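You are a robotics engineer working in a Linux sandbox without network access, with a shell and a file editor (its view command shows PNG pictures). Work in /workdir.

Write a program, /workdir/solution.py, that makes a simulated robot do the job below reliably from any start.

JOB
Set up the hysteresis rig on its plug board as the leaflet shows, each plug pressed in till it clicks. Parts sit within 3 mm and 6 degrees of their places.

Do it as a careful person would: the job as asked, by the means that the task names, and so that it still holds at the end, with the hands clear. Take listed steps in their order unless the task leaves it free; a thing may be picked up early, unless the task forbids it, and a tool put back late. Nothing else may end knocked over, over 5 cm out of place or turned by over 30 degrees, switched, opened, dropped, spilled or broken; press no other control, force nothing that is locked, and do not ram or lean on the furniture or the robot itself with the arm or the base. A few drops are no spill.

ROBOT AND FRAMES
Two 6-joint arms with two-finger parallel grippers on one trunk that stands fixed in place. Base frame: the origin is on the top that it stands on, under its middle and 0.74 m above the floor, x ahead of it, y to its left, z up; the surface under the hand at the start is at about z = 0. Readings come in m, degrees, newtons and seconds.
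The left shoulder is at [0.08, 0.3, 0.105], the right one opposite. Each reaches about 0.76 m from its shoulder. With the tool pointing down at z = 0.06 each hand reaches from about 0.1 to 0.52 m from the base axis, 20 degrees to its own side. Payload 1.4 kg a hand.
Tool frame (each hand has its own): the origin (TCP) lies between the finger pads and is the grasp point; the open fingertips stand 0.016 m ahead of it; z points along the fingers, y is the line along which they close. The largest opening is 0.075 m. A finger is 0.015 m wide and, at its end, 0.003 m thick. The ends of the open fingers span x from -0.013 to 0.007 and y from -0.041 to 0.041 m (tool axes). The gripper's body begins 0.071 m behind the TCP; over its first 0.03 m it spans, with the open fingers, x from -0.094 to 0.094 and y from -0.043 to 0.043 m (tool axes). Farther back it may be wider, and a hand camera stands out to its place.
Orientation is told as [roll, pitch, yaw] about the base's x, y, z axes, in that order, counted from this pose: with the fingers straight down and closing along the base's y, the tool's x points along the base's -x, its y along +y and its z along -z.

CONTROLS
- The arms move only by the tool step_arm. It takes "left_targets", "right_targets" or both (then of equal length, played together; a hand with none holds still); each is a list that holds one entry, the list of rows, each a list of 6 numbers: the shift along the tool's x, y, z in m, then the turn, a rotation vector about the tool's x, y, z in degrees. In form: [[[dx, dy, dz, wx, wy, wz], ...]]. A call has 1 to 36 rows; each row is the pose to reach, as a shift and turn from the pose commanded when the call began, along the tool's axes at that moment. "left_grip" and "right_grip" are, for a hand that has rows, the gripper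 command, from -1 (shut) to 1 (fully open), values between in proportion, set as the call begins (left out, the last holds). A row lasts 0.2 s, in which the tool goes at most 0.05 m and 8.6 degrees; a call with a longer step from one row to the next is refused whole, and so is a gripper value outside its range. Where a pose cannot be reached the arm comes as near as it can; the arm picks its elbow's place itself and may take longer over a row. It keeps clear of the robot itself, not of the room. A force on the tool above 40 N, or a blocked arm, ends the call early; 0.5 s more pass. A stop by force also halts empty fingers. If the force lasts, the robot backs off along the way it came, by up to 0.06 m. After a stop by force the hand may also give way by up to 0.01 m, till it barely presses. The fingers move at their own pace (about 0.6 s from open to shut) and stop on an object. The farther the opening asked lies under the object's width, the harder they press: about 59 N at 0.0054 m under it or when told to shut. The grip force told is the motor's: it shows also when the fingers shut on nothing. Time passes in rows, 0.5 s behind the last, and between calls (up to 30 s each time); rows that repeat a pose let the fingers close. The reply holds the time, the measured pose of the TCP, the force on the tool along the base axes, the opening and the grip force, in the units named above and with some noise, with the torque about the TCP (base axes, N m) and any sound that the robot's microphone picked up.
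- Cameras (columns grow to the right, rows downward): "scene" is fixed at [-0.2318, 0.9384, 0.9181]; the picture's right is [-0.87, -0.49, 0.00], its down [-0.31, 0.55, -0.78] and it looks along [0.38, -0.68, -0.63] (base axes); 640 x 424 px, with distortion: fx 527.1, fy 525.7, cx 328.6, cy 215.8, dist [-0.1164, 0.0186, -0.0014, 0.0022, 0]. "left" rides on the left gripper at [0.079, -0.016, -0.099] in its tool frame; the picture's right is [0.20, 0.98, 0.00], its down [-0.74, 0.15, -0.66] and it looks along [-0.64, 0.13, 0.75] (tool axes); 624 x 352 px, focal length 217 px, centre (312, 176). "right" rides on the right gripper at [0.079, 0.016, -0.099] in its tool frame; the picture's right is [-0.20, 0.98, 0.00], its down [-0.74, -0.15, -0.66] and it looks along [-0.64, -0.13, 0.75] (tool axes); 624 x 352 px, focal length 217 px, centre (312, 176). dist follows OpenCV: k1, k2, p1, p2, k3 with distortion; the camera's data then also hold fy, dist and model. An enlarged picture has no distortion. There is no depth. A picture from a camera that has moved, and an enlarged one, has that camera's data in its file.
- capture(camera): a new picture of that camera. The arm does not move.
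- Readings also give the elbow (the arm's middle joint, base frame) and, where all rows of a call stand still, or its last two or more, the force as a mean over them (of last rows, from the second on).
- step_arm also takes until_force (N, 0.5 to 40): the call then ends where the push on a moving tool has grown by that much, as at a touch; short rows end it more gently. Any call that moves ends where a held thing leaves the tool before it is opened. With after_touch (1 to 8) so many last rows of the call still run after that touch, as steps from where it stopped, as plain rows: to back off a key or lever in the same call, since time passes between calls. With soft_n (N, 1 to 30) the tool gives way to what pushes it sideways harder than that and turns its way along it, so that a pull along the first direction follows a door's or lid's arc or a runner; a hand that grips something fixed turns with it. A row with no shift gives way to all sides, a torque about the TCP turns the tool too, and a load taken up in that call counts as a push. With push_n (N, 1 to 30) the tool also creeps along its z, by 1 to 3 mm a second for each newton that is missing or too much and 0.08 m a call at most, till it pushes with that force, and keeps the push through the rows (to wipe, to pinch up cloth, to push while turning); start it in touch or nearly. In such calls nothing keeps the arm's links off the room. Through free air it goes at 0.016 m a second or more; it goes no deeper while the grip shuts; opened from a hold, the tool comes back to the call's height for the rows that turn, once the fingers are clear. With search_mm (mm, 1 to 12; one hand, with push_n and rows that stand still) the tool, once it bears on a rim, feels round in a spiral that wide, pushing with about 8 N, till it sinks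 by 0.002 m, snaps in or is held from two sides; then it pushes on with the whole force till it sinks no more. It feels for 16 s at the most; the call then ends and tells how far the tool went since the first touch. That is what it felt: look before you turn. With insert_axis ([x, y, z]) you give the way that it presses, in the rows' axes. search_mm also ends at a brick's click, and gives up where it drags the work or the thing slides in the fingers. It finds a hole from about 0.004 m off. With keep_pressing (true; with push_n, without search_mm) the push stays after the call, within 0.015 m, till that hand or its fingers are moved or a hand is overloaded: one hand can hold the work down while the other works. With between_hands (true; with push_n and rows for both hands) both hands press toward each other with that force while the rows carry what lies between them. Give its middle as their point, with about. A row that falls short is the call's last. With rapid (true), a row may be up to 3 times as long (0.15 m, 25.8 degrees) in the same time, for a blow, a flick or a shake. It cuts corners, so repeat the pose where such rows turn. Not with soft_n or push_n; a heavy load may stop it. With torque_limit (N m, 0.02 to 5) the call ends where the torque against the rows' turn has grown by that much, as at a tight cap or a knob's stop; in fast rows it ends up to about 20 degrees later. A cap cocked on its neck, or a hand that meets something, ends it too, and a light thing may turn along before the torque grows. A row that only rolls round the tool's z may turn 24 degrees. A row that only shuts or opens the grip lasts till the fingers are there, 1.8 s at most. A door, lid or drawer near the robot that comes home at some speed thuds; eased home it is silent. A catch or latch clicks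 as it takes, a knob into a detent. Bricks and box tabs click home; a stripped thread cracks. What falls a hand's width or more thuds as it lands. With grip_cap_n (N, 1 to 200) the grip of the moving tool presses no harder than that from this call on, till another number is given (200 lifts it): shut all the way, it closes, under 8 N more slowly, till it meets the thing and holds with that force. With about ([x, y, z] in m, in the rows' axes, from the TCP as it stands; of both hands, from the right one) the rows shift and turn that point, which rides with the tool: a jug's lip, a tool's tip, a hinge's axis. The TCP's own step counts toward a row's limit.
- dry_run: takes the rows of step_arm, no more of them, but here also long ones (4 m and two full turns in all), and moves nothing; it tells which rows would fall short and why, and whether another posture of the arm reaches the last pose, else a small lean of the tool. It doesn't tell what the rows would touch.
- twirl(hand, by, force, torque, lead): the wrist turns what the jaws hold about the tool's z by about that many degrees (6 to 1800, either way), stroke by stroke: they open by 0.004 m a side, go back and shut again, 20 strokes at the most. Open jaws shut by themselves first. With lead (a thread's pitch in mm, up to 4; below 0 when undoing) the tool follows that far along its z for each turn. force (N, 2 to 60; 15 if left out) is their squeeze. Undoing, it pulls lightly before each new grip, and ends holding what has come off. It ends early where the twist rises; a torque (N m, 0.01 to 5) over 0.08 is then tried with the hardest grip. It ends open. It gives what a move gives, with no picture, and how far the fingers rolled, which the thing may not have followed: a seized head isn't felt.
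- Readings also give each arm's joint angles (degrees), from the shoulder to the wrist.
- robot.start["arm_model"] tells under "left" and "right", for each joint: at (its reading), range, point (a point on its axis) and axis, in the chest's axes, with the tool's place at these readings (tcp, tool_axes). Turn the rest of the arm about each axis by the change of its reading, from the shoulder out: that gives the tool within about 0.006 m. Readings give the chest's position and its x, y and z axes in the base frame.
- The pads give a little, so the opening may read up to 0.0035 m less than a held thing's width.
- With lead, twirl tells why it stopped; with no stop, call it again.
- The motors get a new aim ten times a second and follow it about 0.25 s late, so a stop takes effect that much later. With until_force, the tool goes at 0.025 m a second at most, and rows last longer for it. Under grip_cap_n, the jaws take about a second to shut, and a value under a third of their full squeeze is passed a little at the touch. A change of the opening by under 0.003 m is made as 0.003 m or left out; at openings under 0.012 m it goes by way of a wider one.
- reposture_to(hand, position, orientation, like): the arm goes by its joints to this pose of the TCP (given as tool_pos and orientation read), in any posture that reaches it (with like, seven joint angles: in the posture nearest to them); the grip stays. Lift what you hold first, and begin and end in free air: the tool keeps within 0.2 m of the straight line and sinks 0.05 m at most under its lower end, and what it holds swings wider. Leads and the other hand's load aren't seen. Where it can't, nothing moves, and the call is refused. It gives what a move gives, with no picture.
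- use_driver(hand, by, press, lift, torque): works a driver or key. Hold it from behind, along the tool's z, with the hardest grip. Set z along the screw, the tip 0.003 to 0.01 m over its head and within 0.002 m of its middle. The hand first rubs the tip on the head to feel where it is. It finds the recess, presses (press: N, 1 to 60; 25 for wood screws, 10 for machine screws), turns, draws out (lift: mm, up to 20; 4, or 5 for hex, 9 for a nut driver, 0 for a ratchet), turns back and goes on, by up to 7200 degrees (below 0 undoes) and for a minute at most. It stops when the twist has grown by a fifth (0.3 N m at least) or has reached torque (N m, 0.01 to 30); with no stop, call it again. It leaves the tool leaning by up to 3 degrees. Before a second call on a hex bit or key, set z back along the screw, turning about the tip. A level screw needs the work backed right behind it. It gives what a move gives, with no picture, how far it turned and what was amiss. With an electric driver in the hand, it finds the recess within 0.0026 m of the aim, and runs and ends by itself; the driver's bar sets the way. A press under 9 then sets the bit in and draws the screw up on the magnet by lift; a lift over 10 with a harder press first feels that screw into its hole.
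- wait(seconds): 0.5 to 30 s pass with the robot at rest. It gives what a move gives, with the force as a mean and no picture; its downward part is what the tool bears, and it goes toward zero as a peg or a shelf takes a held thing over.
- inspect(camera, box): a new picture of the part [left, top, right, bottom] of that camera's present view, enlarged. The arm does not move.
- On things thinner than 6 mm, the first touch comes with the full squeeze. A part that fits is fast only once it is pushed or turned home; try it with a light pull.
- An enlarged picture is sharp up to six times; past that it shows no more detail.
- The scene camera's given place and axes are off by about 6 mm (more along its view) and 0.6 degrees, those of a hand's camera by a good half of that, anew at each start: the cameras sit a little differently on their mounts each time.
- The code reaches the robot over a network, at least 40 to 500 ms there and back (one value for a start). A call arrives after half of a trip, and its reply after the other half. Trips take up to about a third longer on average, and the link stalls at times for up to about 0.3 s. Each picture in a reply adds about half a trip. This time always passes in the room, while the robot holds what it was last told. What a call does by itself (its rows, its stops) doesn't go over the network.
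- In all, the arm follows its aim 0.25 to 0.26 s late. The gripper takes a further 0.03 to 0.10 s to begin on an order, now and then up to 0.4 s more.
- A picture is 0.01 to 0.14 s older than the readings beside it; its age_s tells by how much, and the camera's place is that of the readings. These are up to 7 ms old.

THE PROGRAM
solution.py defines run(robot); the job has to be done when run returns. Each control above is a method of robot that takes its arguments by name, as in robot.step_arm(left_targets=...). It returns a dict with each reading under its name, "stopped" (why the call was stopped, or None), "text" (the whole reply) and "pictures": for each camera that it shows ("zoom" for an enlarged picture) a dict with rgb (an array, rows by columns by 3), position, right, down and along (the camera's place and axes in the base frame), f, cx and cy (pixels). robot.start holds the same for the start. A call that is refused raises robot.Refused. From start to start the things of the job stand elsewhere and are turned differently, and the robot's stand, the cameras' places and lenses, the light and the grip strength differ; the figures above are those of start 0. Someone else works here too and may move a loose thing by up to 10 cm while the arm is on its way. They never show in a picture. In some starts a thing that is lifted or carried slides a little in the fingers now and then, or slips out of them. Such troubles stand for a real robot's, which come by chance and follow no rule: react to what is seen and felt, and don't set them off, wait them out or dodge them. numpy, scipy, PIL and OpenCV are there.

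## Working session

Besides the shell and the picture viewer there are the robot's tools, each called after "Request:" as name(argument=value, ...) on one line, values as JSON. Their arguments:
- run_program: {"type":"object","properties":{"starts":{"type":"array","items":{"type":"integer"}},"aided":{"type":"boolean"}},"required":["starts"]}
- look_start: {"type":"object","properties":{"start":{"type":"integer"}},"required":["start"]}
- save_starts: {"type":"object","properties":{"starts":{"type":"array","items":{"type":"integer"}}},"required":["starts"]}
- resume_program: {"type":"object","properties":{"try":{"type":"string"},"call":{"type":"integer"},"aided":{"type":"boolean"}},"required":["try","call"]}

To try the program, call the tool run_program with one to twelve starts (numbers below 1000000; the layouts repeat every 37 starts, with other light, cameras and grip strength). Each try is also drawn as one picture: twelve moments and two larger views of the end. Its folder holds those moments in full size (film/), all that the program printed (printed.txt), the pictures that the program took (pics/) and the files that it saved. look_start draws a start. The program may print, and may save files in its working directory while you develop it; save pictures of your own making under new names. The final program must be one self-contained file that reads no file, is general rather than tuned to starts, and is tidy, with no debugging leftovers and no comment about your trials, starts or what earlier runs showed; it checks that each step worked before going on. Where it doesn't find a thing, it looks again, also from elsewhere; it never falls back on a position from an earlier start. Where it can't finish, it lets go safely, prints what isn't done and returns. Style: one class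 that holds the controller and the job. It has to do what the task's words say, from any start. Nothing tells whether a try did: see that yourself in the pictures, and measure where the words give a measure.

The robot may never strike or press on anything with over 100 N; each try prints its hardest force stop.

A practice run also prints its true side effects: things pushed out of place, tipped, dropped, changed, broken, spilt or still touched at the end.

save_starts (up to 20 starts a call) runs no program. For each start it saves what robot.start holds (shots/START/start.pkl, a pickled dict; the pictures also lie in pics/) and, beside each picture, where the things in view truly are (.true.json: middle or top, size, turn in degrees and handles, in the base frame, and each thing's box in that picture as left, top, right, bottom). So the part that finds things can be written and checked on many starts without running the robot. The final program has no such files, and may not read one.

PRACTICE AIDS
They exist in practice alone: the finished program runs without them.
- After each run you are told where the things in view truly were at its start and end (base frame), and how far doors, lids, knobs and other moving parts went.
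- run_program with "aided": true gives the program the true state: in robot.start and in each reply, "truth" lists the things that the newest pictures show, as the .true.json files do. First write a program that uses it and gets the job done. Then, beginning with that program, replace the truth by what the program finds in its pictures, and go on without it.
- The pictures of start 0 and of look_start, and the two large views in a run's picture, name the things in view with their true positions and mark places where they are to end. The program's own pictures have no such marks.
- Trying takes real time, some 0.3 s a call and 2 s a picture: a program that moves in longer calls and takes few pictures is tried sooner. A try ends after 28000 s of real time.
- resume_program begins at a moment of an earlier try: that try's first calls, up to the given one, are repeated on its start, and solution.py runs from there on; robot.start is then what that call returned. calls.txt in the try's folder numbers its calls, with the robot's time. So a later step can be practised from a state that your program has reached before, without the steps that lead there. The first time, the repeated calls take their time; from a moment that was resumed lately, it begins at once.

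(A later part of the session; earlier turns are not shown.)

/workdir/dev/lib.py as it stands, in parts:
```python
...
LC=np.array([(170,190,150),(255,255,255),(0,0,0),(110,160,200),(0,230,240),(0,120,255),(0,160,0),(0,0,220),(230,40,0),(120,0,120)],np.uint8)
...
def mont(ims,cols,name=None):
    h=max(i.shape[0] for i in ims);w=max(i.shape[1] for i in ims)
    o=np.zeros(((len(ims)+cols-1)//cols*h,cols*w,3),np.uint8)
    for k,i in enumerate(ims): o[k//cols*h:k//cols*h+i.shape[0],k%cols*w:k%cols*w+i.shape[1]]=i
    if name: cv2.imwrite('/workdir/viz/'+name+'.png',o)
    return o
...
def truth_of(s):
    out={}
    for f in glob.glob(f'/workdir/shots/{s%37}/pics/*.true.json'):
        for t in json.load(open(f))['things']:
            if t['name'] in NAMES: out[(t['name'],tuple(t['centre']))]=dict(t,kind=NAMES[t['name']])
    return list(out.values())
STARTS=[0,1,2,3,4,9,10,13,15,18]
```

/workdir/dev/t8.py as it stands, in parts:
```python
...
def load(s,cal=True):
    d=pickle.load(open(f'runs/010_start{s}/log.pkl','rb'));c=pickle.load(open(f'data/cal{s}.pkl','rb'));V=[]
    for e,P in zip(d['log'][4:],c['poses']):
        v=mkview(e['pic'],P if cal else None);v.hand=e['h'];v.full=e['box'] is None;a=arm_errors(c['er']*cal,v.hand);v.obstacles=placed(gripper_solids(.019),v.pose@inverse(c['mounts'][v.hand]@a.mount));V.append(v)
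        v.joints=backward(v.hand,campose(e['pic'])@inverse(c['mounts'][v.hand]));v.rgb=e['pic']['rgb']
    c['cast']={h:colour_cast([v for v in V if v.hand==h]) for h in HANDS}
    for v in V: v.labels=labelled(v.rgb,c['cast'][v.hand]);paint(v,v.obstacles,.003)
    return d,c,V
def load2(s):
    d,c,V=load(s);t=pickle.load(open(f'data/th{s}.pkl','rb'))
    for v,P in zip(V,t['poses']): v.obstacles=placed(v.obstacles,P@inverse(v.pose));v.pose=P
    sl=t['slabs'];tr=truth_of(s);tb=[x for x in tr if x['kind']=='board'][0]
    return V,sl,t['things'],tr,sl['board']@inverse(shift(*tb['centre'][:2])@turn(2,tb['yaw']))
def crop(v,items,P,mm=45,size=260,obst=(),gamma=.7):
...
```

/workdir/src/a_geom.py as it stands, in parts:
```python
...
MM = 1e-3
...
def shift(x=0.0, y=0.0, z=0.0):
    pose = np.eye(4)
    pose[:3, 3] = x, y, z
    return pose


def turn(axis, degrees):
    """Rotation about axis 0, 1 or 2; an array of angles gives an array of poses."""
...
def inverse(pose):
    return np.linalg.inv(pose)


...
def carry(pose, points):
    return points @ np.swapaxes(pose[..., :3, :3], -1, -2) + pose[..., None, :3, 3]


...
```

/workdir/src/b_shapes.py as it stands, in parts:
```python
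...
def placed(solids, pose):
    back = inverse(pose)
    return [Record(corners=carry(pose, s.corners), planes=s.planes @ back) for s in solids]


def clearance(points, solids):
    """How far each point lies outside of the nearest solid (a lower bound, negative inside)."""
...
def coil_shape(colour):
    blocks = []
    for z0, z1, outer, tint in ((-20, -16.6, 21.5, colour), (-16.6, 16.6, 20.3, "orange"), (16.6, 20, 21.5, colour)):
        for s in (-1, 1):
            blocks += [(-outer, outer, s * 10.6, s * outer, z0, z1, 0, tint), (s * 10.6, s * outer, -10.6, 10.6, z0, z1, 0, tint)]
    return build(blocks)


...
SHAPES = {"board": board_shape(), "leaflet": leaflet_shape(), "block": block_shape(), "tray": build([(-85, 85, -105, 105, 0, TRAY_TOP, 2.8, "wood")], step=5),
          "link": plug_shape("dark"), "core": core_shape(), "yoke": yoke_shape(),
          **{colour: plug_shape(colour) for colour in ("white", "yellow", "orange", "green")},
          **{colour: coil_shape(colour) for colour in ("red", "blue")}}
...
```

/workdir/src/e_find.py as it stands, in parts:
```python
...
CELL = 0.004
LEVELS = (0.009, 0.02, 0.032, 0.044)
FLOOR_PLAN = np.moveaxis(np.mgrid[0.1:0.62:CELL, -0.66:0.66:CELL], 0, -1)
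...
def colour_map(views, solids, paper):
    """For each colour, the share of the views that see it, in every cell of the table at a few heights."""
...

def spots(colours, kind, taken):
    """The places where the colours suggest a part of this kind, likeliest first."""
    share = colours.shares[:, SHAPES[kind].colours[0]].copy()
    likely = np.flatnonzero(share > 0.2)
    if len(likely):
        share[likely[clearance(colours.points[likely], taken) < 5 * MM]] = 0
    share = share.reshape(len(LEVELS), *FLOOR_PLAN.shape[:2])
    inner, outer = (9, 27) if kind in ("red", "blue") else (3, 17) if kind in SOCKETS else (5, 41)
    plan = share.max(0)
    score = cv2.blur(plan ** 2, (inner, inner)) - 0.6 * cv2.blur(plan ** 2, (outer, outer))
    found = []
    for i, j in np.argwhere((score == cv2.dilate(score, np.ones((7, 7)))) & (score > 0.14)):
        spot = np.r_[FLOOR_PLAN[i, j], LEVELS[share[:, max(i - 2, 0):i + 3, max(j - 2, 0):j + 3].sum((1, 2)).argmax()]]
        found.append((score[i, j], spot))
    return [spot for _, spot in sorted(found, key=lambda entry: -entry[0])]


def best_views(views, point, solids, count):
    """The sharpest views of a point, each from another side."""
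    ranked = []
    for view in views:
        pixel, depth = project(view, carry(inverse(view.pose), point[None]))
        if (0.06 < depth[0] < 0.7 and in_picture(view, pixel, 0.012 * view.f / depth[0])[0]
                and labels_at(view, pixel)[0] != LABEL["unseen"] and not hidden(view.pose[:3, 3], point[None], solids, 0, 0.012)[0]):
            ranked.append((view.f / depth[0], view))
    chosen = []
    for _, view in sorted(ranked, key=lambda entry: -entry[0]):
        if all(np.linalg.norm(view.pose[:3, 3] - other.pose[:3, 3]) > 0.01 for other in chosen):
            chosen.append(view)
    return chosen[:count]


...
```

```bash
cd /workdir; cat dev/lib.py dev/t8.py dev/t11.py dev/t18.py dev/x2.py dev/build.sh
```

```text
import sys,pickle,glob,time,os,json
for f in sorted(glob.glob('/workdir/src/[a-z]_*.py')): exec(compile(open(f).read(),f,'exec'))
np.set_printoptions(suppress=True,linewidth=170,precision=2)
def campose(p):
    u,_,v=np.linalg.svd(np.c_[p['right'],p['down'],p['along']]);T=shift(*p['position']);T[:3,:3]=u@v;return T
def mkview(p,pose=None,obst=(),cast=np.ones(3)):
    im=p['rgb']
    return Record(image=cv2.GaussianBlur(im,(0,0),.6),blurred=cv2.GaussianBlur(im,(0,0),1.8),f=p['f'],centre=np.array([p['cx'],p['cy']])-.5,pose=campose(p) if pose is None else pose,obstacles=list(obst),labels=labelled(im,cast))
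LC=np.array([(170,190,150),(255,255,255),(0,0,0),(110,160,200),(0,230,240),(0,120,255),(0,160,0),(0,0,220),(230,40,0),(120,0,120)],np.uint8)
def dd(A,B): return np.r_[(B[:3,3]-A[:3,3])*1000,Rotation.from_matrix(B[:3,:3]@A[:3,:3].T).as_rotvec()/DEG]
def draw(v,items,S=2,gamma=1,obst=(),pose=None):
    im=cv2.resize((255*(v.image[...,::-1]/255.)**gamma).astype('u1'),None,fx=S,fy=S,interpolation=cv2.INTER_CUBIC)
    for sh,T in items:
        f=features(v,sh,T,list(obst)+v.obstacles);px,_=project(v,carry(inverse(v.pose)@T,f.point))
        for p,k in zip(px,f.kind): cv2.circle(im,tuple(np.round(((p+.5)*S-.5)*16).astype(int)),16,[(255,0,255),(255,255,0),(0,255,0),(0,0,255)][int(k)],-1,cv2.LINE_AA,4)
    return im
def mont(ims,cols,name=None):
    h=max(i.shape[0] for i in ims);w=max(i.shape[1] for i in ims)
    o=np.zeros(((len(ims)+cols-1)//cols*h,cols*w,3),np.uint8)
    for k,i in enumerate(ims): o[k//cols*h:k//cols*h+i.shape[0],k%cols*w:k%cols*w+i.shape[1]]=i
    if name: cv2.imwrite('/workdir/viz/'+name+'.png',o)
    return o
def tune(make,p,groups,rounds=2,steps=(-1.5,-1,-.6,-.3,0,.3,.6,1,1.5),tol=.35,prior=None,slack=None,only=None):
    """groups: list of [views,pose,obst]"""
    p=dict(p)
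    def score(sh,refit):
        tot=0;n=0
        for g in groups:
            T=g[1]
            if refit: T=g[1]=fit(g[0],sh,T,stiffness(20,10) if prior is None else prior,(2,1,.7),g[2],slack).pose
            for v in g[0]:
                f=features(v,sh,T,g[2]+v.obstacles)
                if len(f.point)<6: continue
                rel=inverse(v.pose)@T
                if slack is not None:
                    key=id(v),id(g)
                    if refit: cache[key]=fit([v],sh,T,slack,(1.5,1,.7),g[2]).pose
                    rel=inverse(v.pose)@cache.get(key,T)
                m=match(v,f,rel,1.2*MM);px,d=project(v,carry(rel,m.point));e=((m.pixel-px)*m.across).sum(1)*d/v.f/MM
                tot+=(m.clear*np.exp(-.5*(e/tol)**2)).sum();n+=len(e)
        return tot/n
    cache={}
    for r in range(rounds):
        score(make(**p),True)
        for k in (only or p):
            sc=[score(make(**{**p,k:p[k]+d}),False) if p[k]+d>=0 else 0 for d in steps];p[k]=round(p[k]+steps[int(np.argmax(sc))],2)
        print(p,round(max(sc),3))
    return p
def reading(r,h):
    T=shift(*r[h+'_tool_pos']);T[:3,:3]=Rotation.from_euler('xyz',r[h+'_orientation'],degrees=True).as_matrix()@DOWN[:3,:3];return T
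NAMES={'plug board':'board','plug block':'block','coil board':'tray','ferrite core':'core','ferrite yoke':'yoke','red coil':'red','blue coil':'blue','fuse plug':'white','yellow resistor plug':'yellow','orange resistor plug':'orange','capacitor plug':'green','link plug':'link','hysteresis rig leaflet':'leaflet'}
def truth_of(s):
    out={}
    for f in glob.glob(f'/workdir/shots/{s%37}/pics/*.true.json'):
        for t in json.load(open(f))['things']:
            if t['name'] in NAMES: out[(t['name'],tuple(t['centre']))]=dict(t,kind=NAMES[t['name']])
    return list(out.values())
STARTS=[0,1,2,3,4,9,10,13,15,18]
exec(open('/workdir/dev/lib.py').read())
def load(s,cal=True):
    d=pickle.load(open(f'runs/010_start{s}/log.pkl','rb'));c=pickle.load(open(f'data/cal{s}.pkl','rb'));V=[]
    for e,P in zip(d['log'][4:],c['poses']):
        v=mkview(e['pic'],P if cal else None);v.hand=e['h'];v.full=e['box'] is None;a=arm_errors(c['er']*cal,v.hand);v.obstacles=placed(gripper_solids(.019),v.pose@inverse(c['mounts'][v.hand]@a.mount));V.append(v)
        v.joints=backward(v.hand,campose(e['pic'])@inverse(c['mounts'][v.hand]));v.rgb=e['pic']['rgb']
    c['cast']={h:colour_cast([v for v in V if v.hand==h]) for h in HANDS}
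    for v in V: v.labels=labelled(v.rgb,c['cast'][v.hand]);paint(v,v.obstacles,.003)
    return d,c,V
def load2(s):
    d,c,V=load(s);t=pickle.load(open(f'data/th{s}.pkl','rb'))
    for v,P in zip(V,t['poses']): v.obstacles=placed(v.obstacles,P@inverse(v.pose));v.pose=P
    sl=t['slabs'];tr=truth_of(s);tb=[x for x in tr if x['kind']=='board'][0]
    return V,sl,t['things'],tr,sl['board']@inverse(shift(*tb['centre'][:2])@turn(2,tb['yaw']))
def crop(v,items,P,mm=45,size=260,obst=(),gamma=.7):
    px,d=project(v,carry(inverse(v.pose),P[None]));k=size/2/(mm*MM*v.f/d[0])
    A=np.array([[k,0,size/2-k*px[0,0]],[0,k,size/2-k*px[0,1]]])
    im=cv2.warpAffine((255*(v.image[...,::-1]/255.)**gamma).astype('u1'),A,(size,size),flags=cv2.INTER_CUBIC)
    for sh,T in items:
        f=features(v,sh,T,list(obst)+v.obstacles);q=project(v,carry(inverse(v.pose)@T,f.point))[0]*k+A[:,2]
        for p,kk in zip(q,f.kind): cv2.circle(im,tuple(np.round(p*16).astype(int)),14,[(255,0,255),(255,255,0),(0,255,0),(0,0,255)][int(kk)],-1,cv2.LINE_AA,4)
    return im
exec(open('/workdir/dev/t8.py').read())
rng=np.random.default_rng(0)
for s in ([int(a) for a in sys.argv[1:]] or STARTS):
    d,c,V=load(s);sl=c['slabs'];t0=time.time();tr=truth_of(s)
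    if 'tray' not in sl: sl['tray']=fit(V,SHAPES['tray'],[p for p in slab_guesses(V[2::3],'tray',[shift(z=.008)],range(0,180,6))[:2] if p[1,3]>0][0],stiffness(20,5),(15,8,4,2,1)).pose
    sol={n:placed(SHAPES[n].solids,sl[n]) for n in sl};solids=sum(sol.values(),[])
    cm=colour_map(V,solids,sol['board'][:1]+sol['leaflet']);t1=time.time();things=[];tries=0;rej=[]
    for kind in('red','blue','core','yoke','orange','yellow','green','white','link'):
        res=[];n=5 if kind=='link' else 1
        taken=solids+sum((placed(SHAPES[t.kind].solids,t.pose) for t in things),[])
        for spot in spots(cm,kind,taken)[:n+4]:
            if any(np.linalg.norm(carry(r.pose,SHAPES[kind].middle[None])[0,:2]-spot[:2])<.02 for r in res if r.merit>.4): continue
            f=recognise(V,kind,spot,sl,taken,rng);tries+=1
            if f: f.kind=kind;res.append(f)
            if sum(r.merit>.5 for r in res)>=n: break
        res.sort(key=lambda r:-r.merit);things+=res[:n]
        if len(res)>n: rej.append(f'{kind}:{res[n].merit:.2f}')
    tb=[t for t in tr if t['kind']=='board'][0];G=shift(*tb['centre'][:2])@turn(2,tb['yaw'])@inverse(sl['board'])
    print(s,round(t1-t0,1),round(time.time()-t1,1),tries,'rej',*rej)
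    out=[]
    for t in things:
        P=G@t.pose;m=carry(P,(SHAPES[t.kind].middle-[0,0,.007*(t.kind in SOCKETS)])[None])[0]
        q=min((x for x in tr if x['kind']==t.kind),key=lambda x:np.linalg.norm(m-x['centre']));e=(m-q['centre'])*1000;tl=np.degrees(np.arccos(abs(P[2,2]) if t.kind in('red','blue') else P[2,2]))
        bad=abs(e[:2]).max()>7 or abs(e[2])>3 or abs(tl-q['tilt'])>5
        out.append(f"{t.kind}:{t.merit:.2f}"+(f" BAD{e.round().astype(int).tolist()} {tl:.0f}/{q['tilt']}" if bad else ''))
    print('  ',' '.join(out))
    pickle.dump(dict(things=things,poses=[v.pose for v in V],slabs=sl),open(f'data/th{s}.pkl','wb'))
exec(open('/workdir/dev/t8.py').read())
for s in ([int(a) for a in sys.argv[1:]] or STARTS):
    t0=time.time();d,c,V=load(s,False);F=V[2::3];L=d['log'][4:];mounts=c['mounts'];er=np.zeros(42)
    for v,e in zip(V,L): v.joints=backward(v.hand,e['T'])
    def repose():
        for v in V:
            a=arm_errors(er,v.hand);P=true_tool(a,v.hand,v.joints)@mounts[v.hand]@a.mount;v.obstacles=placed(v.obstacles,P@inverse(v.pose));v.pose=P
    repose()
    def sight(n,P,reaches,pr):
        out=[]
        for k in range(0,54,3):
            f=fit(V[k:k+3] if reaches[0]<10 else V[k+2:k+3],SHAPES[n],P,pr,reaches)
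            if f.count>50 and f.score>.4: out.append(Record(hand=V[k].hand,name=n,joints=V[k].joints,seen=inverse(V[k].pose)@f.pose,root=np.linalg.cholesky(loosened(f.information*f.score**4,stiffness(.6,.12))+np.eye(6)).T,score=f.score,k=k,count=f.count))
        return out
    b=slab_guesses(F,'board',[shift(z=.026)],range(0,180,6))[0]
    R=(25,15,8,4,2,1)
    opts=[(P,sight('board',P,R,stiffness(20,4))) for P in(b,b@turn(2,180))];val=[sum((x.score-.4)*x.count for x in o[1]) for o in opts]
    P,S=opts[int(np.argmax(val))];er,sl,m=calibrate(er,{'board':P},S,mounts);repose();n1=len(S)
    er,sl,m=calibrate(er,sl,sight('board',sl['board'],(12,7,4,2,1),stiffness(10,2)),mounts);repose()
    w=slab_guesses(F,'block',[shift(z=.014)],range(0,180,4))[:2];w.sort(key=lambda p:p[1,3]);sl.update(block=shift(z=.006)@w[0],tray=shift(z=.006)@w[1])
    for R,pr in(((12,7,4,2,1),stiffness(8,1.5)),((5,3,2,1),stiffness(4,.7))):
        S=sum((sight(n,sl[n],R,pr) for n in sl),[]);er,sl,m=calibrate(er,sl,S,mounts);repose()
    E={n:np.array([dd(sl[n],V[x.k].pose@x.seen) for x in S if x.name==n and x.count>150]) for n in sl}
    print(s,np.round(val),n1,len(S),np.median(m).round(1),(m>5).sum(),*[np.abs(E[n][:,:3]).max(1).round(0).astype(int) for n in sl],round(time.time()-t0))
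    Lf=slab_guesses(F,'leaflet',[shift(x,0,0)@turn(2,-90)@turn(0,60)@shift(y=.1525) for x in np.arange(.38,.6,.015)],[0])
    sl['leaflet']=fit(F,SHAPES['leaflet'],Lf[0],stiffness(20,2),(20,12,6,3,2)).pose
    pickle.dump(dict(er=er,slabs=sl,poses=[v.pose for v in V],mounts=mounts),open(f'data/cal{s}.pkl','wb'))
SURVEY = [(0, 8, 107, 80, -39, -34), (-37, 5, 88, 82, -45, -83), (49, 1, 86, 79, 11, -87), (30, -31, 128, 25, 44, -93),
          (52, -13, 100, 77, -5, -32), (42, -8, 102, 79, 20, 107), (2, 13, 80, 74, 36, 99), (-7, -16, 95, 77, 14, 78),
          (-35, -9, 93, 80, -17, 7)]
PARK = (-40, -15, 105, 80, 0, 0)
import pickle
def mirrored(hand, joints):
    return np.array(joints, float) * (1 if hand == "right" else np.array([-1, 1, 1, 1, -1, -1]))
def told(r,h):
    T=shift(*r[h+'_tool_pos']);T[:3,:3]=Rotation.from_euler('xyz',r[h+'_orientation'],degrees=True).as_matrix()@DOWN[:3,:3];return T
def run(robot):
    r=robot.start;log=[]
    def go(h,q,**k):
        nonlocal r
        T0=told(r,h);q0=backward(h,T0)
        for n in range(1,80):
            P=forward(h,q0+np.linspace(0,1,n+1)[:,None]*(q-q0))
            if all(apart(a,b)[0]<.04 and apart(a,b)[1]<8 for a,b in zip(P,P[1:])): break
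        rows=[(twist_of(inverse(T0)@p)/[1,1,1,DEG,DEG,DEG]).tolist() for p in list(P[1:])+[P[-1]]*k.pop('hold',1)]
        if len(rows)>36: go(h,(q+q0)/2,**k);return go(h,q,**k)
        r=robot.step_arm(**{h+'_targets':[rows]},**k)
        if r['stopped'] or 'reach' in r['text']: print(r['stopped'],q)
    def pic(h,box,tag):
        p=robot.inspect(camera=h,box=box)['pictures']['zoom'] if box else robot.capture(camera=h)['pictures'][h]
        log.append(dict(h=h,tag=tag,box=box,pic=p,T=told(r,h),width=r[h+'_grip_width']))
    for h in HANDS:
        go(h,mirrored(h,PARK))
        pic(h,[156,130,468,306],'finger')
        go(h,mirrored(h,PARK),hold=4,**{h+'_grip':-.5})
        pic(h,[208,140,416,257],'finger')
    for h in HANDS:
        for q in SURVEY[::-1]:
            go(h,mirrored(h,q))
            for box in ([0,0,312,176],[312,0,624,176],None): pic(h,box,'survey')
        go(h,mirrored(h,PARK))
    pickle.dump(dict(start=robot.start,log=log),open('log.pkl','wb'))
#!/bin/bash
# usage: build.sh parts...
cd /workdir; cat "$@" > solution.py
```

View /workdir/start0/pics/000_scene.png

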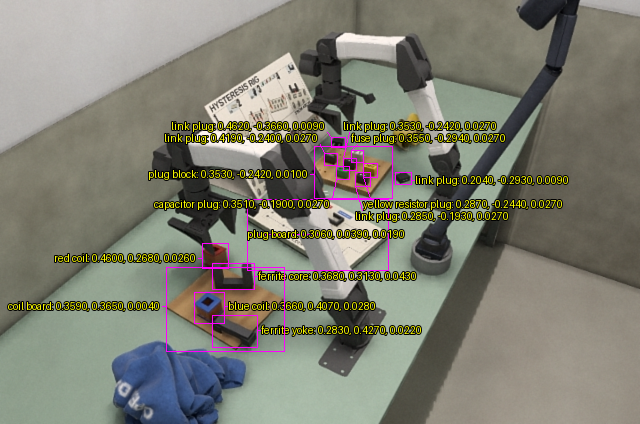

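```bash
cd /workdir; cat > dev/l1.py <<'E'
exec(open('/workdir/dev/lib.py').read())
for s in range(25):
    tr=truth_of(s);b=[t for t in tr if t['kind']=='board'][0]
    print(s,'B',np.round(b['centre'][:2],2),b['yaw'],'|',' '.join(f"{t['kind'][:3]}({t['centre'][0]*100:.0f},{t['centre'][1]*100:.0f},{t['centre'][2]*1000:.0f})t{t.get('tilt',0):.0f}" for t in tr if t['kind'] not in('board','leaflet','block','tray') and (t.get('tilt',0)>3 or t['kind'] in('core',))), len(tr))
print(truth_of(0)[0])
E
python3 dev/l1.py
```

```text
0 B [0.31 0.04] 169.0 | cor(37,31,43)t0 red(46,27,26)t12 ora(37,-10,9)t90 lin(20,-29,9)t90 lin(46,-37,9)t90 16
1 B [ 0.38 -0.09] -86.0 | cor(45,12,43)t0 blu(28,29,25)t15 yok(24,18,19)t6 ora(35,-28,9)t90 gre(42,-28,9)t90 lin(26,-52,9)t90 lin(50,-32,9)t90 16
2 B [0.29 0.06] -92.0 | cor(25,38,43)t0 yok(19,35,19)t15 whi(29,-35,9)t90 gre(41,-34,9)t90 lin(18,-34,9)t90 lin(22,-13,9)t90 16
3 B [ 0.36 -0.07] -94.0 | cor(44,16,43)t0 blu(46,32,26)t13 ora(48,-43,9)t90 lin(43,-46,9)t90 lin(50,-34,9)t90 16
4 B [0.38 0.05] -89.0 | cor(45,35,43)t0 yel(20,-27,9)t90 ora(43,-14,13)t56 lin(29,-14,16)t42 lin(45,-33,27)t4 16
5 B [0.36 0.02] -88.0 | cor(43,34,43)t0 gre(24,-19,9)t90 lin(23,-25,9)t90 lin(21,-37,9)t90 lin(30,-41,9)t90 16
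6 B [0.38 0.05] -90.0 | cor(42,36,43)t0 blu(40,44,26)t13 yel(24,-15,9)t90 ora(48,-24,9)t90 gre(21,-18,9)t90 lin(42,-36,9)t90 16
7 B [0.37 0.06] -89.0 | cor(34,42,43)t0 yok(25,35,19)t6 whi(28,-37,9)t90 yel(42,-13,9)t90 ora(46,-14,9)t90 gre(34,-13,9)t90 lin(20,-21,9)t90 lin(50,-31,9)t90 16
8 B [0.32 0.05] -6.0 | cor(36,39,43)t0 red(34,26,26)t14 blu(45,44,25)t12 whi(49,-30,9)t90 lin(48,-24,9)t90 lin(41,-34,9)t90 16
9 B [0.38 0.15] -90.0 | cor(36,47,43)t0 red(45,35,26)t18 blu(37,54,26)t17 whi(31,-26,9)t90 yel(23,-20,9)t90 ora(27,-4,13)t56 lin(48,-9,9)t90 lin(42,-27,9)t90 16
10 B [ 0.32 -0.  ] 94.0 | cor(51,37,10)t90 yok(24,26,19)t6 gre(43,-18,11)t62 lin(27,-40,9)t90 lin(48,-26,9)t90 16
11 B [0.38 0.05] -90.0 | cor(44,36,43)t0 red(32,24,26)t16 whi(21,-17,9)t90 ora(49,-22,9)t90 lin(41,-36,9)t90 lin(44,-14,9)t90 lin(48,-31,9)t90 16
12 B [0.36 0.06] -90.0 | cor(30,43,43)t0 yok(26,33,19)t6 yel(46,-36,9)t90 ora(48,-18,9)t90 gre(32,-14,9)t90 lin(22,-34,9)t90 lin(38,-14,9)t90 16
13 B [ 0.32 -0.05] -90.0 | cor(45,16,10)t90 blu(39,34,25)t16 yok(19,23,19)t6 yel(26,-48,9)t90 gre(43,-25,9)t90 lin(28,-24,13)t55 16
14 B [0.27 0.03] -6.0 | cor(39,28,43)t0 red(23,19,25)t12 whi(28,-42,9)t90 yel(41,-17,9)t90 gre(38,-42,9)t90 lin(16,-35,9)t90 lin(22,-16,9)t90 16
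15 B [0.32 0.  ] -90.0 | cor(34,43,10)t90 red(24,39,26)t13 yel(31,-42,9)t90 ora(25,-40,9)t90 gre(25,-19,13)t55 lin(44,-30,9)t90 lin(44,-24,9)t90 16
16 B [ 0.29 -0.  ] -93.0 | cor(36,24,43)t0 red(35,39,26)t12 yel(13,-20,9)t90 gre(26,-42,9)t90 16
17 B [ 0.27 -0.05] -133.0 | cor(41,27,43)t0 blu(36,34,26)t12 lin(45,-33,9)t90 lin(42,-46,9)t90 16
18 B [0.39 0.05] -90.0 | cor(45,28,43)t0 red(46,37,27)t15 yok(24,34,19)t6 whi(32,-14,15)t48 gre(40,-14,15)t50 lin(21,-30,9)t90 lin(49,-15,9)t90 16
19 B [0.26 0.03] -23.0 | cor(36,38,43)t0 yok(24,28,19)t6 whi(38,-36,9)t90 yel(28,-36,9)t90 ora(44,-25,9)t90 lin(32,-12,9)t90 lin(16,-26,9)t90 lin(18,-17,9)t90 16
20 B [ 0.32 -0.06] 166.0 | cor(42,33,43)t0 red(44,18,26)t13 lin(23,-43,9)t90 lin(33,-48,9)t90 16
21 B [0.28 0.11] -91.0 | cor(34,33,43)t0 yok(15,48,14)t4 yel(13,-17,9)t90 lin(32,-32,9)t90 lin(16,-9,9)t90 16
22 B [0.33 0.11] -89.0 | cor(36,44,43)t0 ora(20,-8,9)t90 gre(36,-8,9)t90 lin(26,-8,9)t90 lin(37,-32,9)t90 lin(25,-31,9)t90 16
23 B [0.26 0.01] 162.0 | cor(40,36,43)t0 whi(17,-39,9)t90 yel(31,-18,9)t90 gre(38,-18,9)t90 lin(44,-36,9)t90 lin(21,-18,9)t90 16
24 B [ 0.27 -0.02] 3.0 | cor(38,15,43)t0 red(40,32,24)t11 yok(20,15,17)t19 whi(15,-33,9)t90 lin(42,-47,9)t90 16
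{'name': 'plug board', 'centre': [0.306, 0.039, 0.019], 'size': [0.33, 0.19, 0.038], 'yaw': 169.0, 'tilt': 0, 'foot_top_z': [0.0, 0.038], 'box': [0, 0, 139, 129], 'kind': 'board'}
```

```bash
cd /workdir; export OMP_NUM_THREADS=1; cat dev/v5.py; cat > dev/v6.py <<'E'
exec(open('/workdir/dev/t8.py').read())
rows=[]
for a in sys.argv[1:]:
    s,kind=a.split(':');s=int(s)
    V,sl,things,tr,G=load2(s)
    solids=sum((placed(SHAPES[n].solids,sl[n]) for n in sl),[])
    for q in [t for t in tr if t['kind']==kind and (kind!='link' or t['tilt']>3)][:1]:
        P=carry(G,np.array([q['centre']]))[0]
        vs=best_views(V,P,solids,6)
        its=[(SHAPES[t.kind],t.pose) for t in things if t.kind==kind]
        ims=[crop(v,its,P,mm=40,size=200) for v in vs];ims+=[np.zeros((200,200,3),'u1')]*(6-len(ims))
        cv2.putText(ims[0],a,(3,15),0,.6,(0,0,255),2)
        rows+=ims
mont(rows,6,'f')
E
python3 dev/v6.py 0:orange 4:orange 9:orange 15:green 2:white 0:red 1:blue
```

```text
exec(open('/workdir/dev/t8.py').read())
V,sl,th,tr,G=load2(3);solids=sum((placed(SHAPES[n].solids,sl[n]) for n in sl),[]);ims=[]
for t in [t for t in tr if t['tilt']==0 and t['kind'] not in sl][:7]:
    k=t['kind'];sh=SHAPES[k];P=G@shift(*t['centre'])@turn(2,t['yaw'])@shift(*-(sh.middle-[0,0,.007*(k in SOCKETS)]));m=carry(P,sh.middle[None])[0]
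    W=best_views(V,m,solids,6);f=fit(W,sh,P,stiffness(4,8),(4,2.5,1.5,1.2),solids,stiffness(.7,.3));print(k,len(W),round(f.score,2),f.count,dd(P,f.pose))
    ims+=([crop(v,[(sh,f.pose)],m,60 if k in('core','yoke') else 35,obst=solids) for v in W]+[np.zeros((9,9,3),'u1')]*6)[:6]
mont(ims,6,'a')
```

View /workdir/viz/f.png

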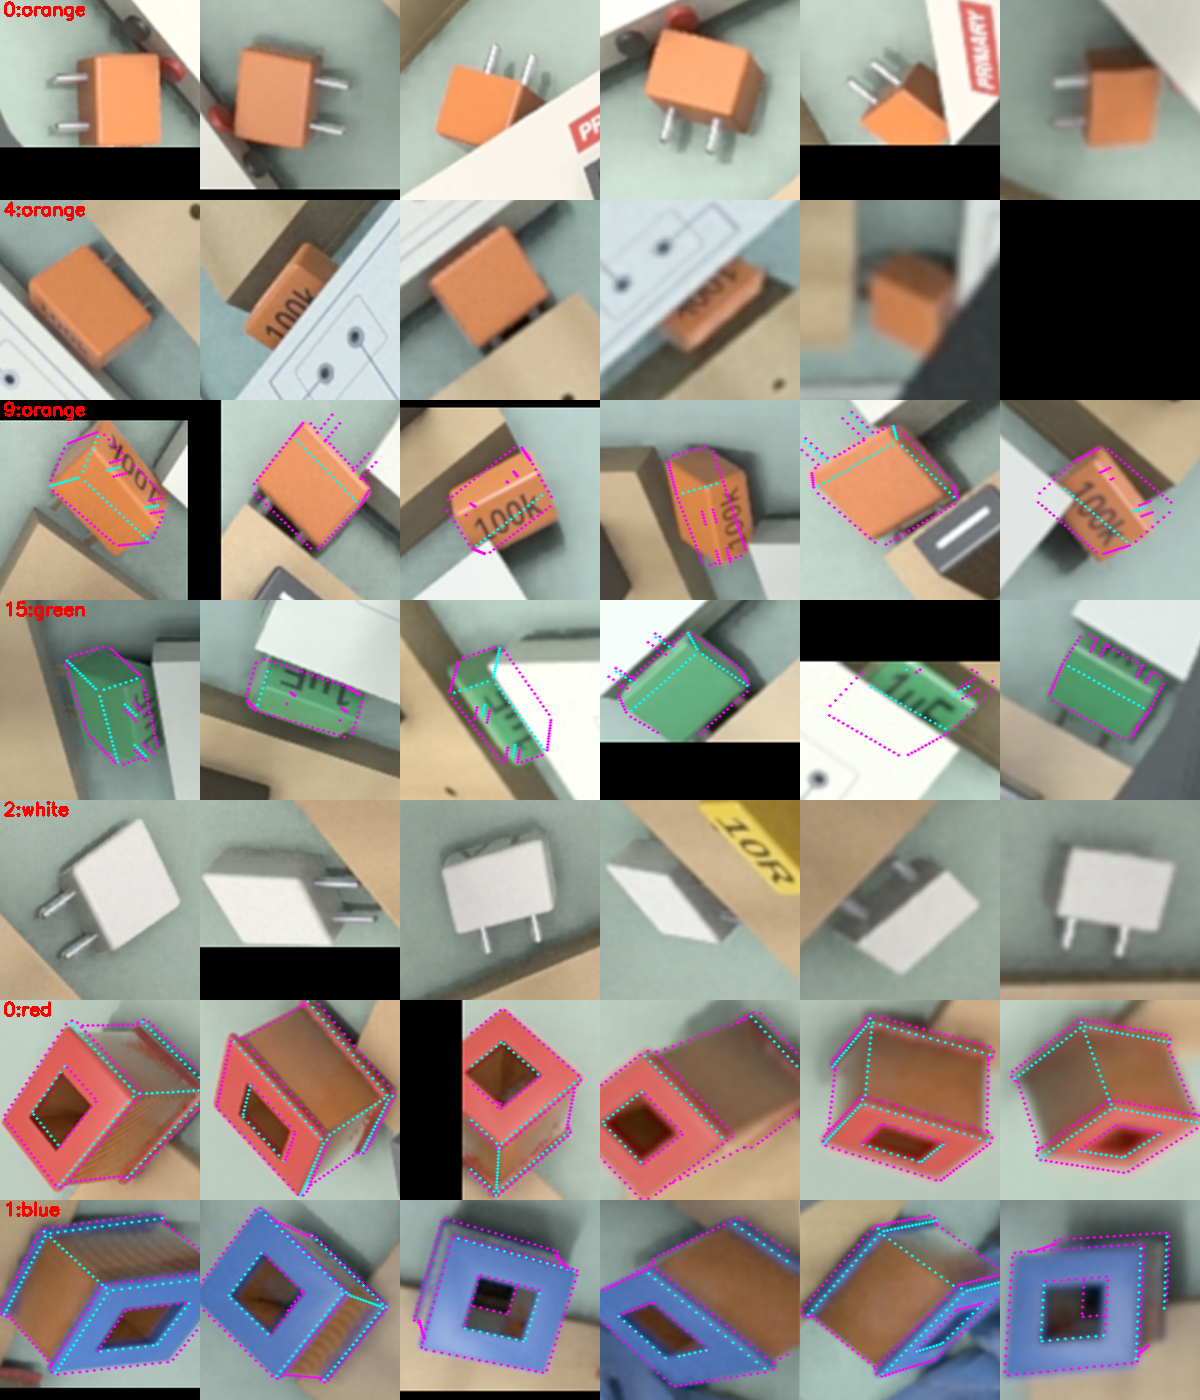

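```bash
cd /workdir; export OMP_NUM_THREADS=1; cat > dev/t19.py <<'E'
exec(open('/workdir/dev/t8.py').read())
for s in ([int(a) for a in sys.argv[1:]] or STARTS):
    d,c,V=load(s);sl=c['slabs'];tr=truth_of(s)
    sol={n:placed(SHAPES[n].solids,sl[n]) for n in sl};solids=sum(sol.values(),[])
    cm=colour_map(V,solids,sol['board'][:1]+sol['leaflet'])
    tb=[t for t in tr if t['kind']=='board'][0];G=sl['board']@inverse(shift(*tb['centre'][:2])@turn(2,tb['yaw']))
    out=[]
    for kind in('red','blue','core','yoke','orange','yellow','green','white','link'):
        S=np.array(spots(cm,kind,solids)).reshape(-1,3)
        for q in [t for t in tr if t['kind']==kind]:
            P=carry(G,np.array([q['centre']]))[0];e=np.linalg.norm(S[:,:2]-P[:2],axis=1)*1000
            ok=np.flatnonzero(e<(18 if kind in SOCKETS else 40))
            out.append(f"{kind[:3]}:{ok[0] if len(ok) else 'X'}/{len(S)}({e[ok[0]] if len(ok) else 0:.0f})")
    print(s,*out)
    if len(sys.argv)>1:
        sh=cm.shares.reshape(len(LEVELS),*FLOOR_PLAN.shape[:2],-1)
        ims=[cv2.resize((sh[l][...,:9]@LC[:9].astype(float)).clip(0,255).astype('u1')[::-1,::-1],None,fx=3,fy=3,interpolation=0) for l in (0,1,2,3)]
        mont(ims,1,'cm')
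E
python3 dev/t19.py; python3 dev/t19.py 0
```

```text
0 red:0/1(3) blu:1/5(5) cor:3/22(33) yok:2/22(40) ora:0/5(9) yel:3/13(10) gre:0/1(2) whi:0/11(16) lin:3/33(5) lin:2/33(10) lin:11/33(14) lin:1/33(10) lin:4/33(17)
1 red:0/1(3) blu:2/14(10) cor:4/23(21) yok:1/23(11) ora:0/4(9) yel:0/5(12) gre:0/2(12) whi:0/10(10) lin:7/32(8) lin:1/32(11) lin:X/32(0) lin:0/32(8) lin:X/32(0)
2 red:0/1(2) blu:1/10(1) cor:1/25(36) yok:0/25(37) ora:0/3(12) yel:0/12(14) gre:0/1(15) whi:0/9(15) lin:1/40(9) lin:6/40(11) lin:18/40(11) lin:7/40(7) lin:5/40(11)
3 red:0/1(3) blu:2/14(9) cor:4/22(26) yok:1/22(25) ora:0/4(16) yel:0/8(11) gre:0/2(11) whi:0/3(13) lin:4/32(12) lin:0/32(15) lin:9/32(7) lin:6/32(11) lin:X/32(0)
4 red:0/1(2) blu:2/8(6) cor:3/22(34) yok:0/22(27) ora:0/5(14) yel:0/13(16) gre:0/1(12) whi:0/11(14) lin:1/36(11) lin:5/36(13) lin:2/36(10) lin:8/36(11) lin:0/36(13)
9 red:0/1(3) blu:3/6(8) cor:3/29(31) yok:2/29(34) ora:0/6(9) yel:0/11(17) gre:0/1(8) whi:0/8(17) lin:2/41(10) lin:3/41(15) lin:5/41(10) lin:0/41(10) lin:1/41(8)
10 red:0/1(2) blu:2/11(3) cor:4/24(39) yok:1/24(36) ora:0/7(14) yel:0/12(12) gre:0/2(14) whi:0/11(4) lin:15/38(10) lin:5/38(15) lin:7/38(3) lin:0/38(7) lin:1/38(9)
13 red:0/1(1) blu:2/12(10) cor:4/24(35) yok:1/24(25) ora:0/5(12) yel:0/9(11) gre:1/2(17) whi:0/7(3) lin:0/39(11) lin:7/39(13) lin:1/39(10) lin:5/39(4) lin:13/39(10)
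15 red:0/1(2) blu:1/10(2) cor:4/33(37) yok:0/33(32) ora:0/5(17) yel:0/10(7) gre:0/1(9) whi:0/11(11) lin:3/48(11) lin:0/48(9) lin:10/48(17) lin:X/48(0) lin:1/48(8)
18 red:0/1(9) blu:1/9(3) cor:3/29(29) yok:2/29(2) ora:0/5(16) yel:3/16(16) gre:0/2(14) whi:0/8(10) lin:0/46(11) lin:2/46(11) lin:X/46(0) lin:3/46(12) lin:1/46(12)
0 red:0/1(3) blu:1/5(5) cor:3/22(33) yok:2/22(40) ora:0/5(9) yel:3/13(10) gre:0/1(2) whi:0/11(16) lin:3/33(5) lin:2/33(10) lin:11/33(14) lin:1/33(10) lin:4/33(17)
```

View /workdir/viz/cm.png

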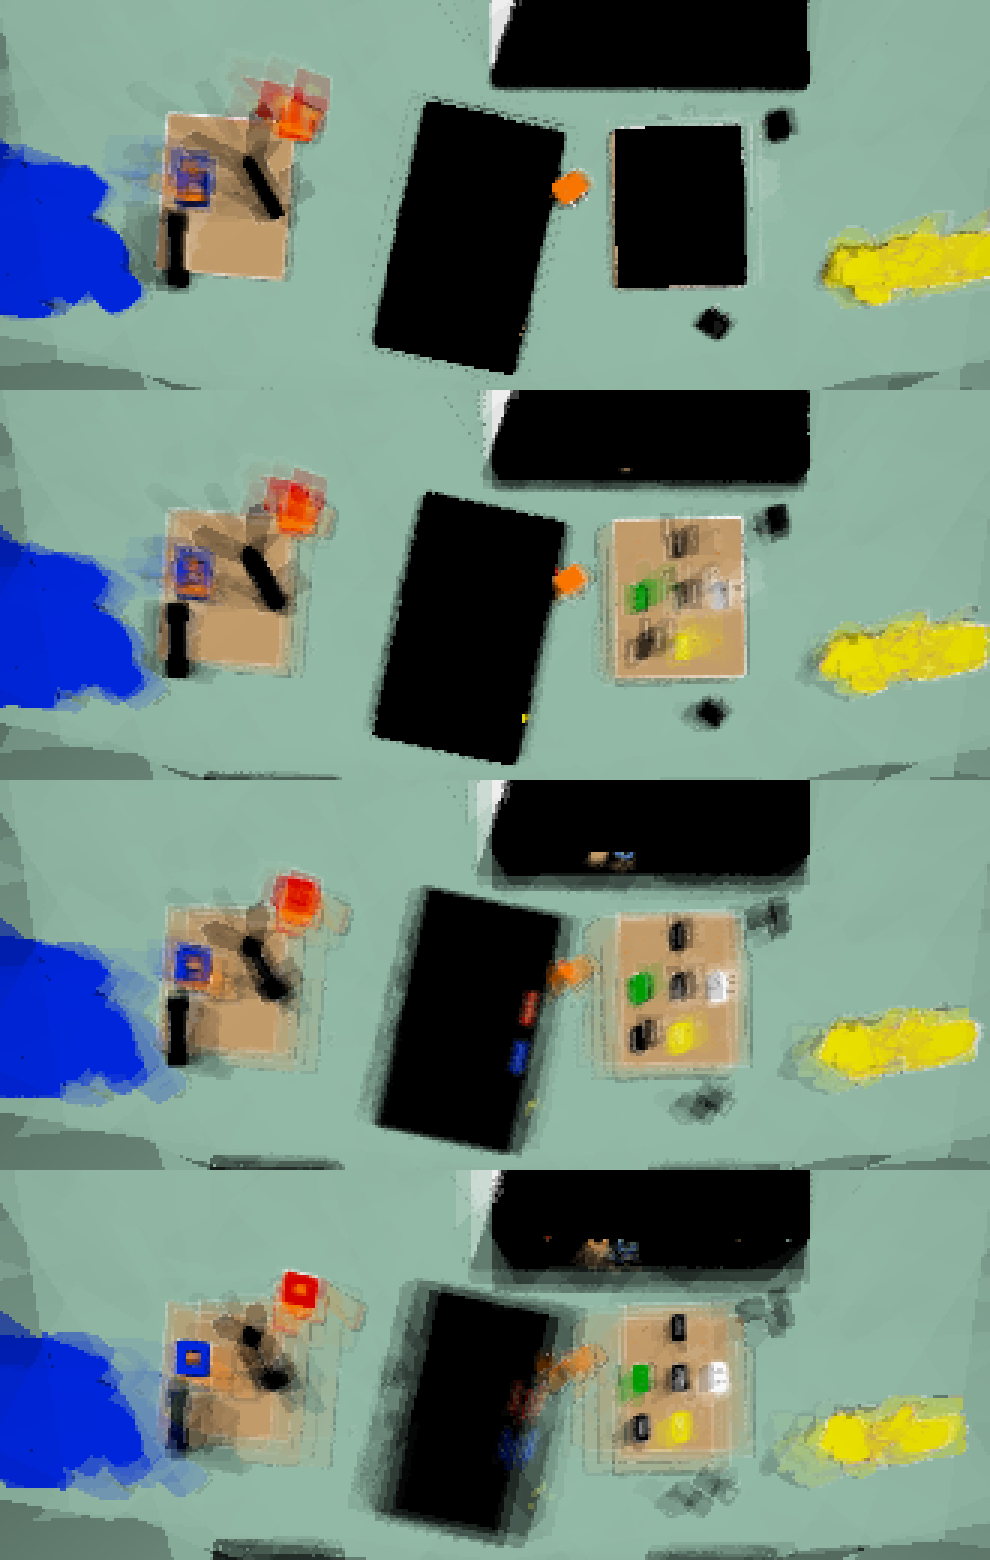

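```bash
cd /workdir; export OMP_NUM_THREADS=1; python3 - <<'E'
import re
p='src/e_find.py';s=open(p).read()
a=s.index('def spots(');b=s.index('def best_views(')
s=s[:a]+'''def spots(colours, kind, taken):
    """The places where the colours suggest a part of this kind, likeliest first."""
    share = colours.shares[:, SHAPES[kind].colours[0]].copy()
    likely = np.flatnonzero(share > 0.2)
    if len(likely):
        share[likely[clearance(colours.points[likely], taken) < 4 * MM]] = 0
    share = share.reshape(len(LEVELS), *FLOOR_PLAN.shape[:2])
    size = SHAPES[kind].half.max() / CELL
    plan = np.minimum(share.max(0) / 0.8, 1) ** 3
    inner, outer = cv2.GaussianBlur(plan, (0, 0), 0.55 * size), cv2.GaussianBlur(plan, (0, 0), 1.6 * size)
    score = inner - 1.3 * outer
    found = []
    for i, j in np.argwhere((score == cv2.dilate(score, np.ones((7, 7)))) & (score > 0.04)):
        column = share[:, max(i - 3, 0):i + 4, max(j - 3, 0):j + 4].sum((1, 2)) ** 4
        found.append((score[i, j], np.r_[FLOOR_PLAN[i, j], column @ LEVELS / (column.sum() + 1e-9)]))
    return [spot for _, spot in sorted(found, key=lambda entry: -entry[0])]


'''+s[b:]
open(p,'w').write(s)
p='src/b_shapes.py';s=open(p).read()
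s=s.replace('(-16.6, 16.6, 20.3, "orange")','(-16.6, 16.6, 20.3, "metal")')
open(p,'w').write(s)
E
python3 dev/t19.py
```

```text
0 red:0/1(4) blu:0/6(13) cor:1/12(6) yok:2/12(8) ora:0/3(8) yel:0/5(3) gre:0/1(2) whi:0/6(1) lin:2/25(2) lin:0/25(5) lin:10/25(5) lin:4/25(5) lin:1/25(5)
1 red:0/1(4) blu:0/7(7) cor:1/16(9) yok:2/15(4) ora:0/3(6) yel:0/3(1) gre:0/1(9) whi:0/6(1) lin:2/23(0) lin:7/23(1) lin:0/23(6) lin:3/23(1) lin:1/23(7)
2 red:0/2(11) blu:0/6(13) cor:4/12(5) yok:2/12(7) ora:0/3(2) yel:0/6(2) gre:0/1(9) whi:0/5(7) lin:2/26(3) lin:0/26(5) lin:13/26(4) lin:1/26(5) lin:4/26(3)
3 red:0/2(3) blu:0/6(21) cor:2/14(2) yok:1/11(1) ora:0/3(5) yel:0/4(3) gre:0/1(3) whi:0/3(5) lin:2/25(4) lin:0/25(9) lin:5/25(2) lin:8/25(2) lin:1/25(9)
4 red:0/2(5) blu:0/6(16) cor:2/9(6) yok:1/9(2) ora:0/3(1) yel:0/6(10) gre:0/1(1) whi:0/8(1) lin:8/23(3) lin:2/23(5) lin:0/23(5) lin:5/23(4) lin:7/23(5)
9 red:0/1(7) blu:0/4(13) cor:1/13(2) yok:2/12(8) ora:0/3(6) yel:0/5(6) gre:0/1(0) whi:0/6(7) lin:3/29(2) lin:0/29(7) lin:2/29(1) lin:1/29(5) lin:4/29(1)
10 red:0/1(5) blu:0/5(9) cor:0/14(29) yok:3/13(4) ora:0/3(2) yel:0/6(1) gre:0/1(5) whi:0/7(3) lin:10/25(2) lin:0/25(3) lin:1/25(5) lin:6/25(2) lin:4/25(2)
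13 red:0/2(11) blu:0/7(13) cor:1/11(20) yok:2/9(3) ora:0/3(1) yel:0/4(7) gre:0/1(9) whi:0/4(1) lin:2/29(2) lin:0/29(4) lin:3/29(2) lin:6/29(0) lin:7/29(1)
15 red:0/2(11) blu:0/6(4) cor:1/13(22) yok:2/11(6) ora:0/3(4) yel:0/6(5) gre:0/1(6) whi:0/6(2) lin:3/32(1) lin:0/32(0) lin:2/32(6) lin:1/32(5) lin:6/32(2)
18 red:0/1(13) blu:0/5(3) cor:0/13(2) yok:2/11(3) ora:0/3(4) yel:0/6(8) gre:0/1(4) whi:0/6(5) lin:5/27(4) lin:0/27(11) lin:1/27(7) lin:7/27(4) lin:2/27(3)
```

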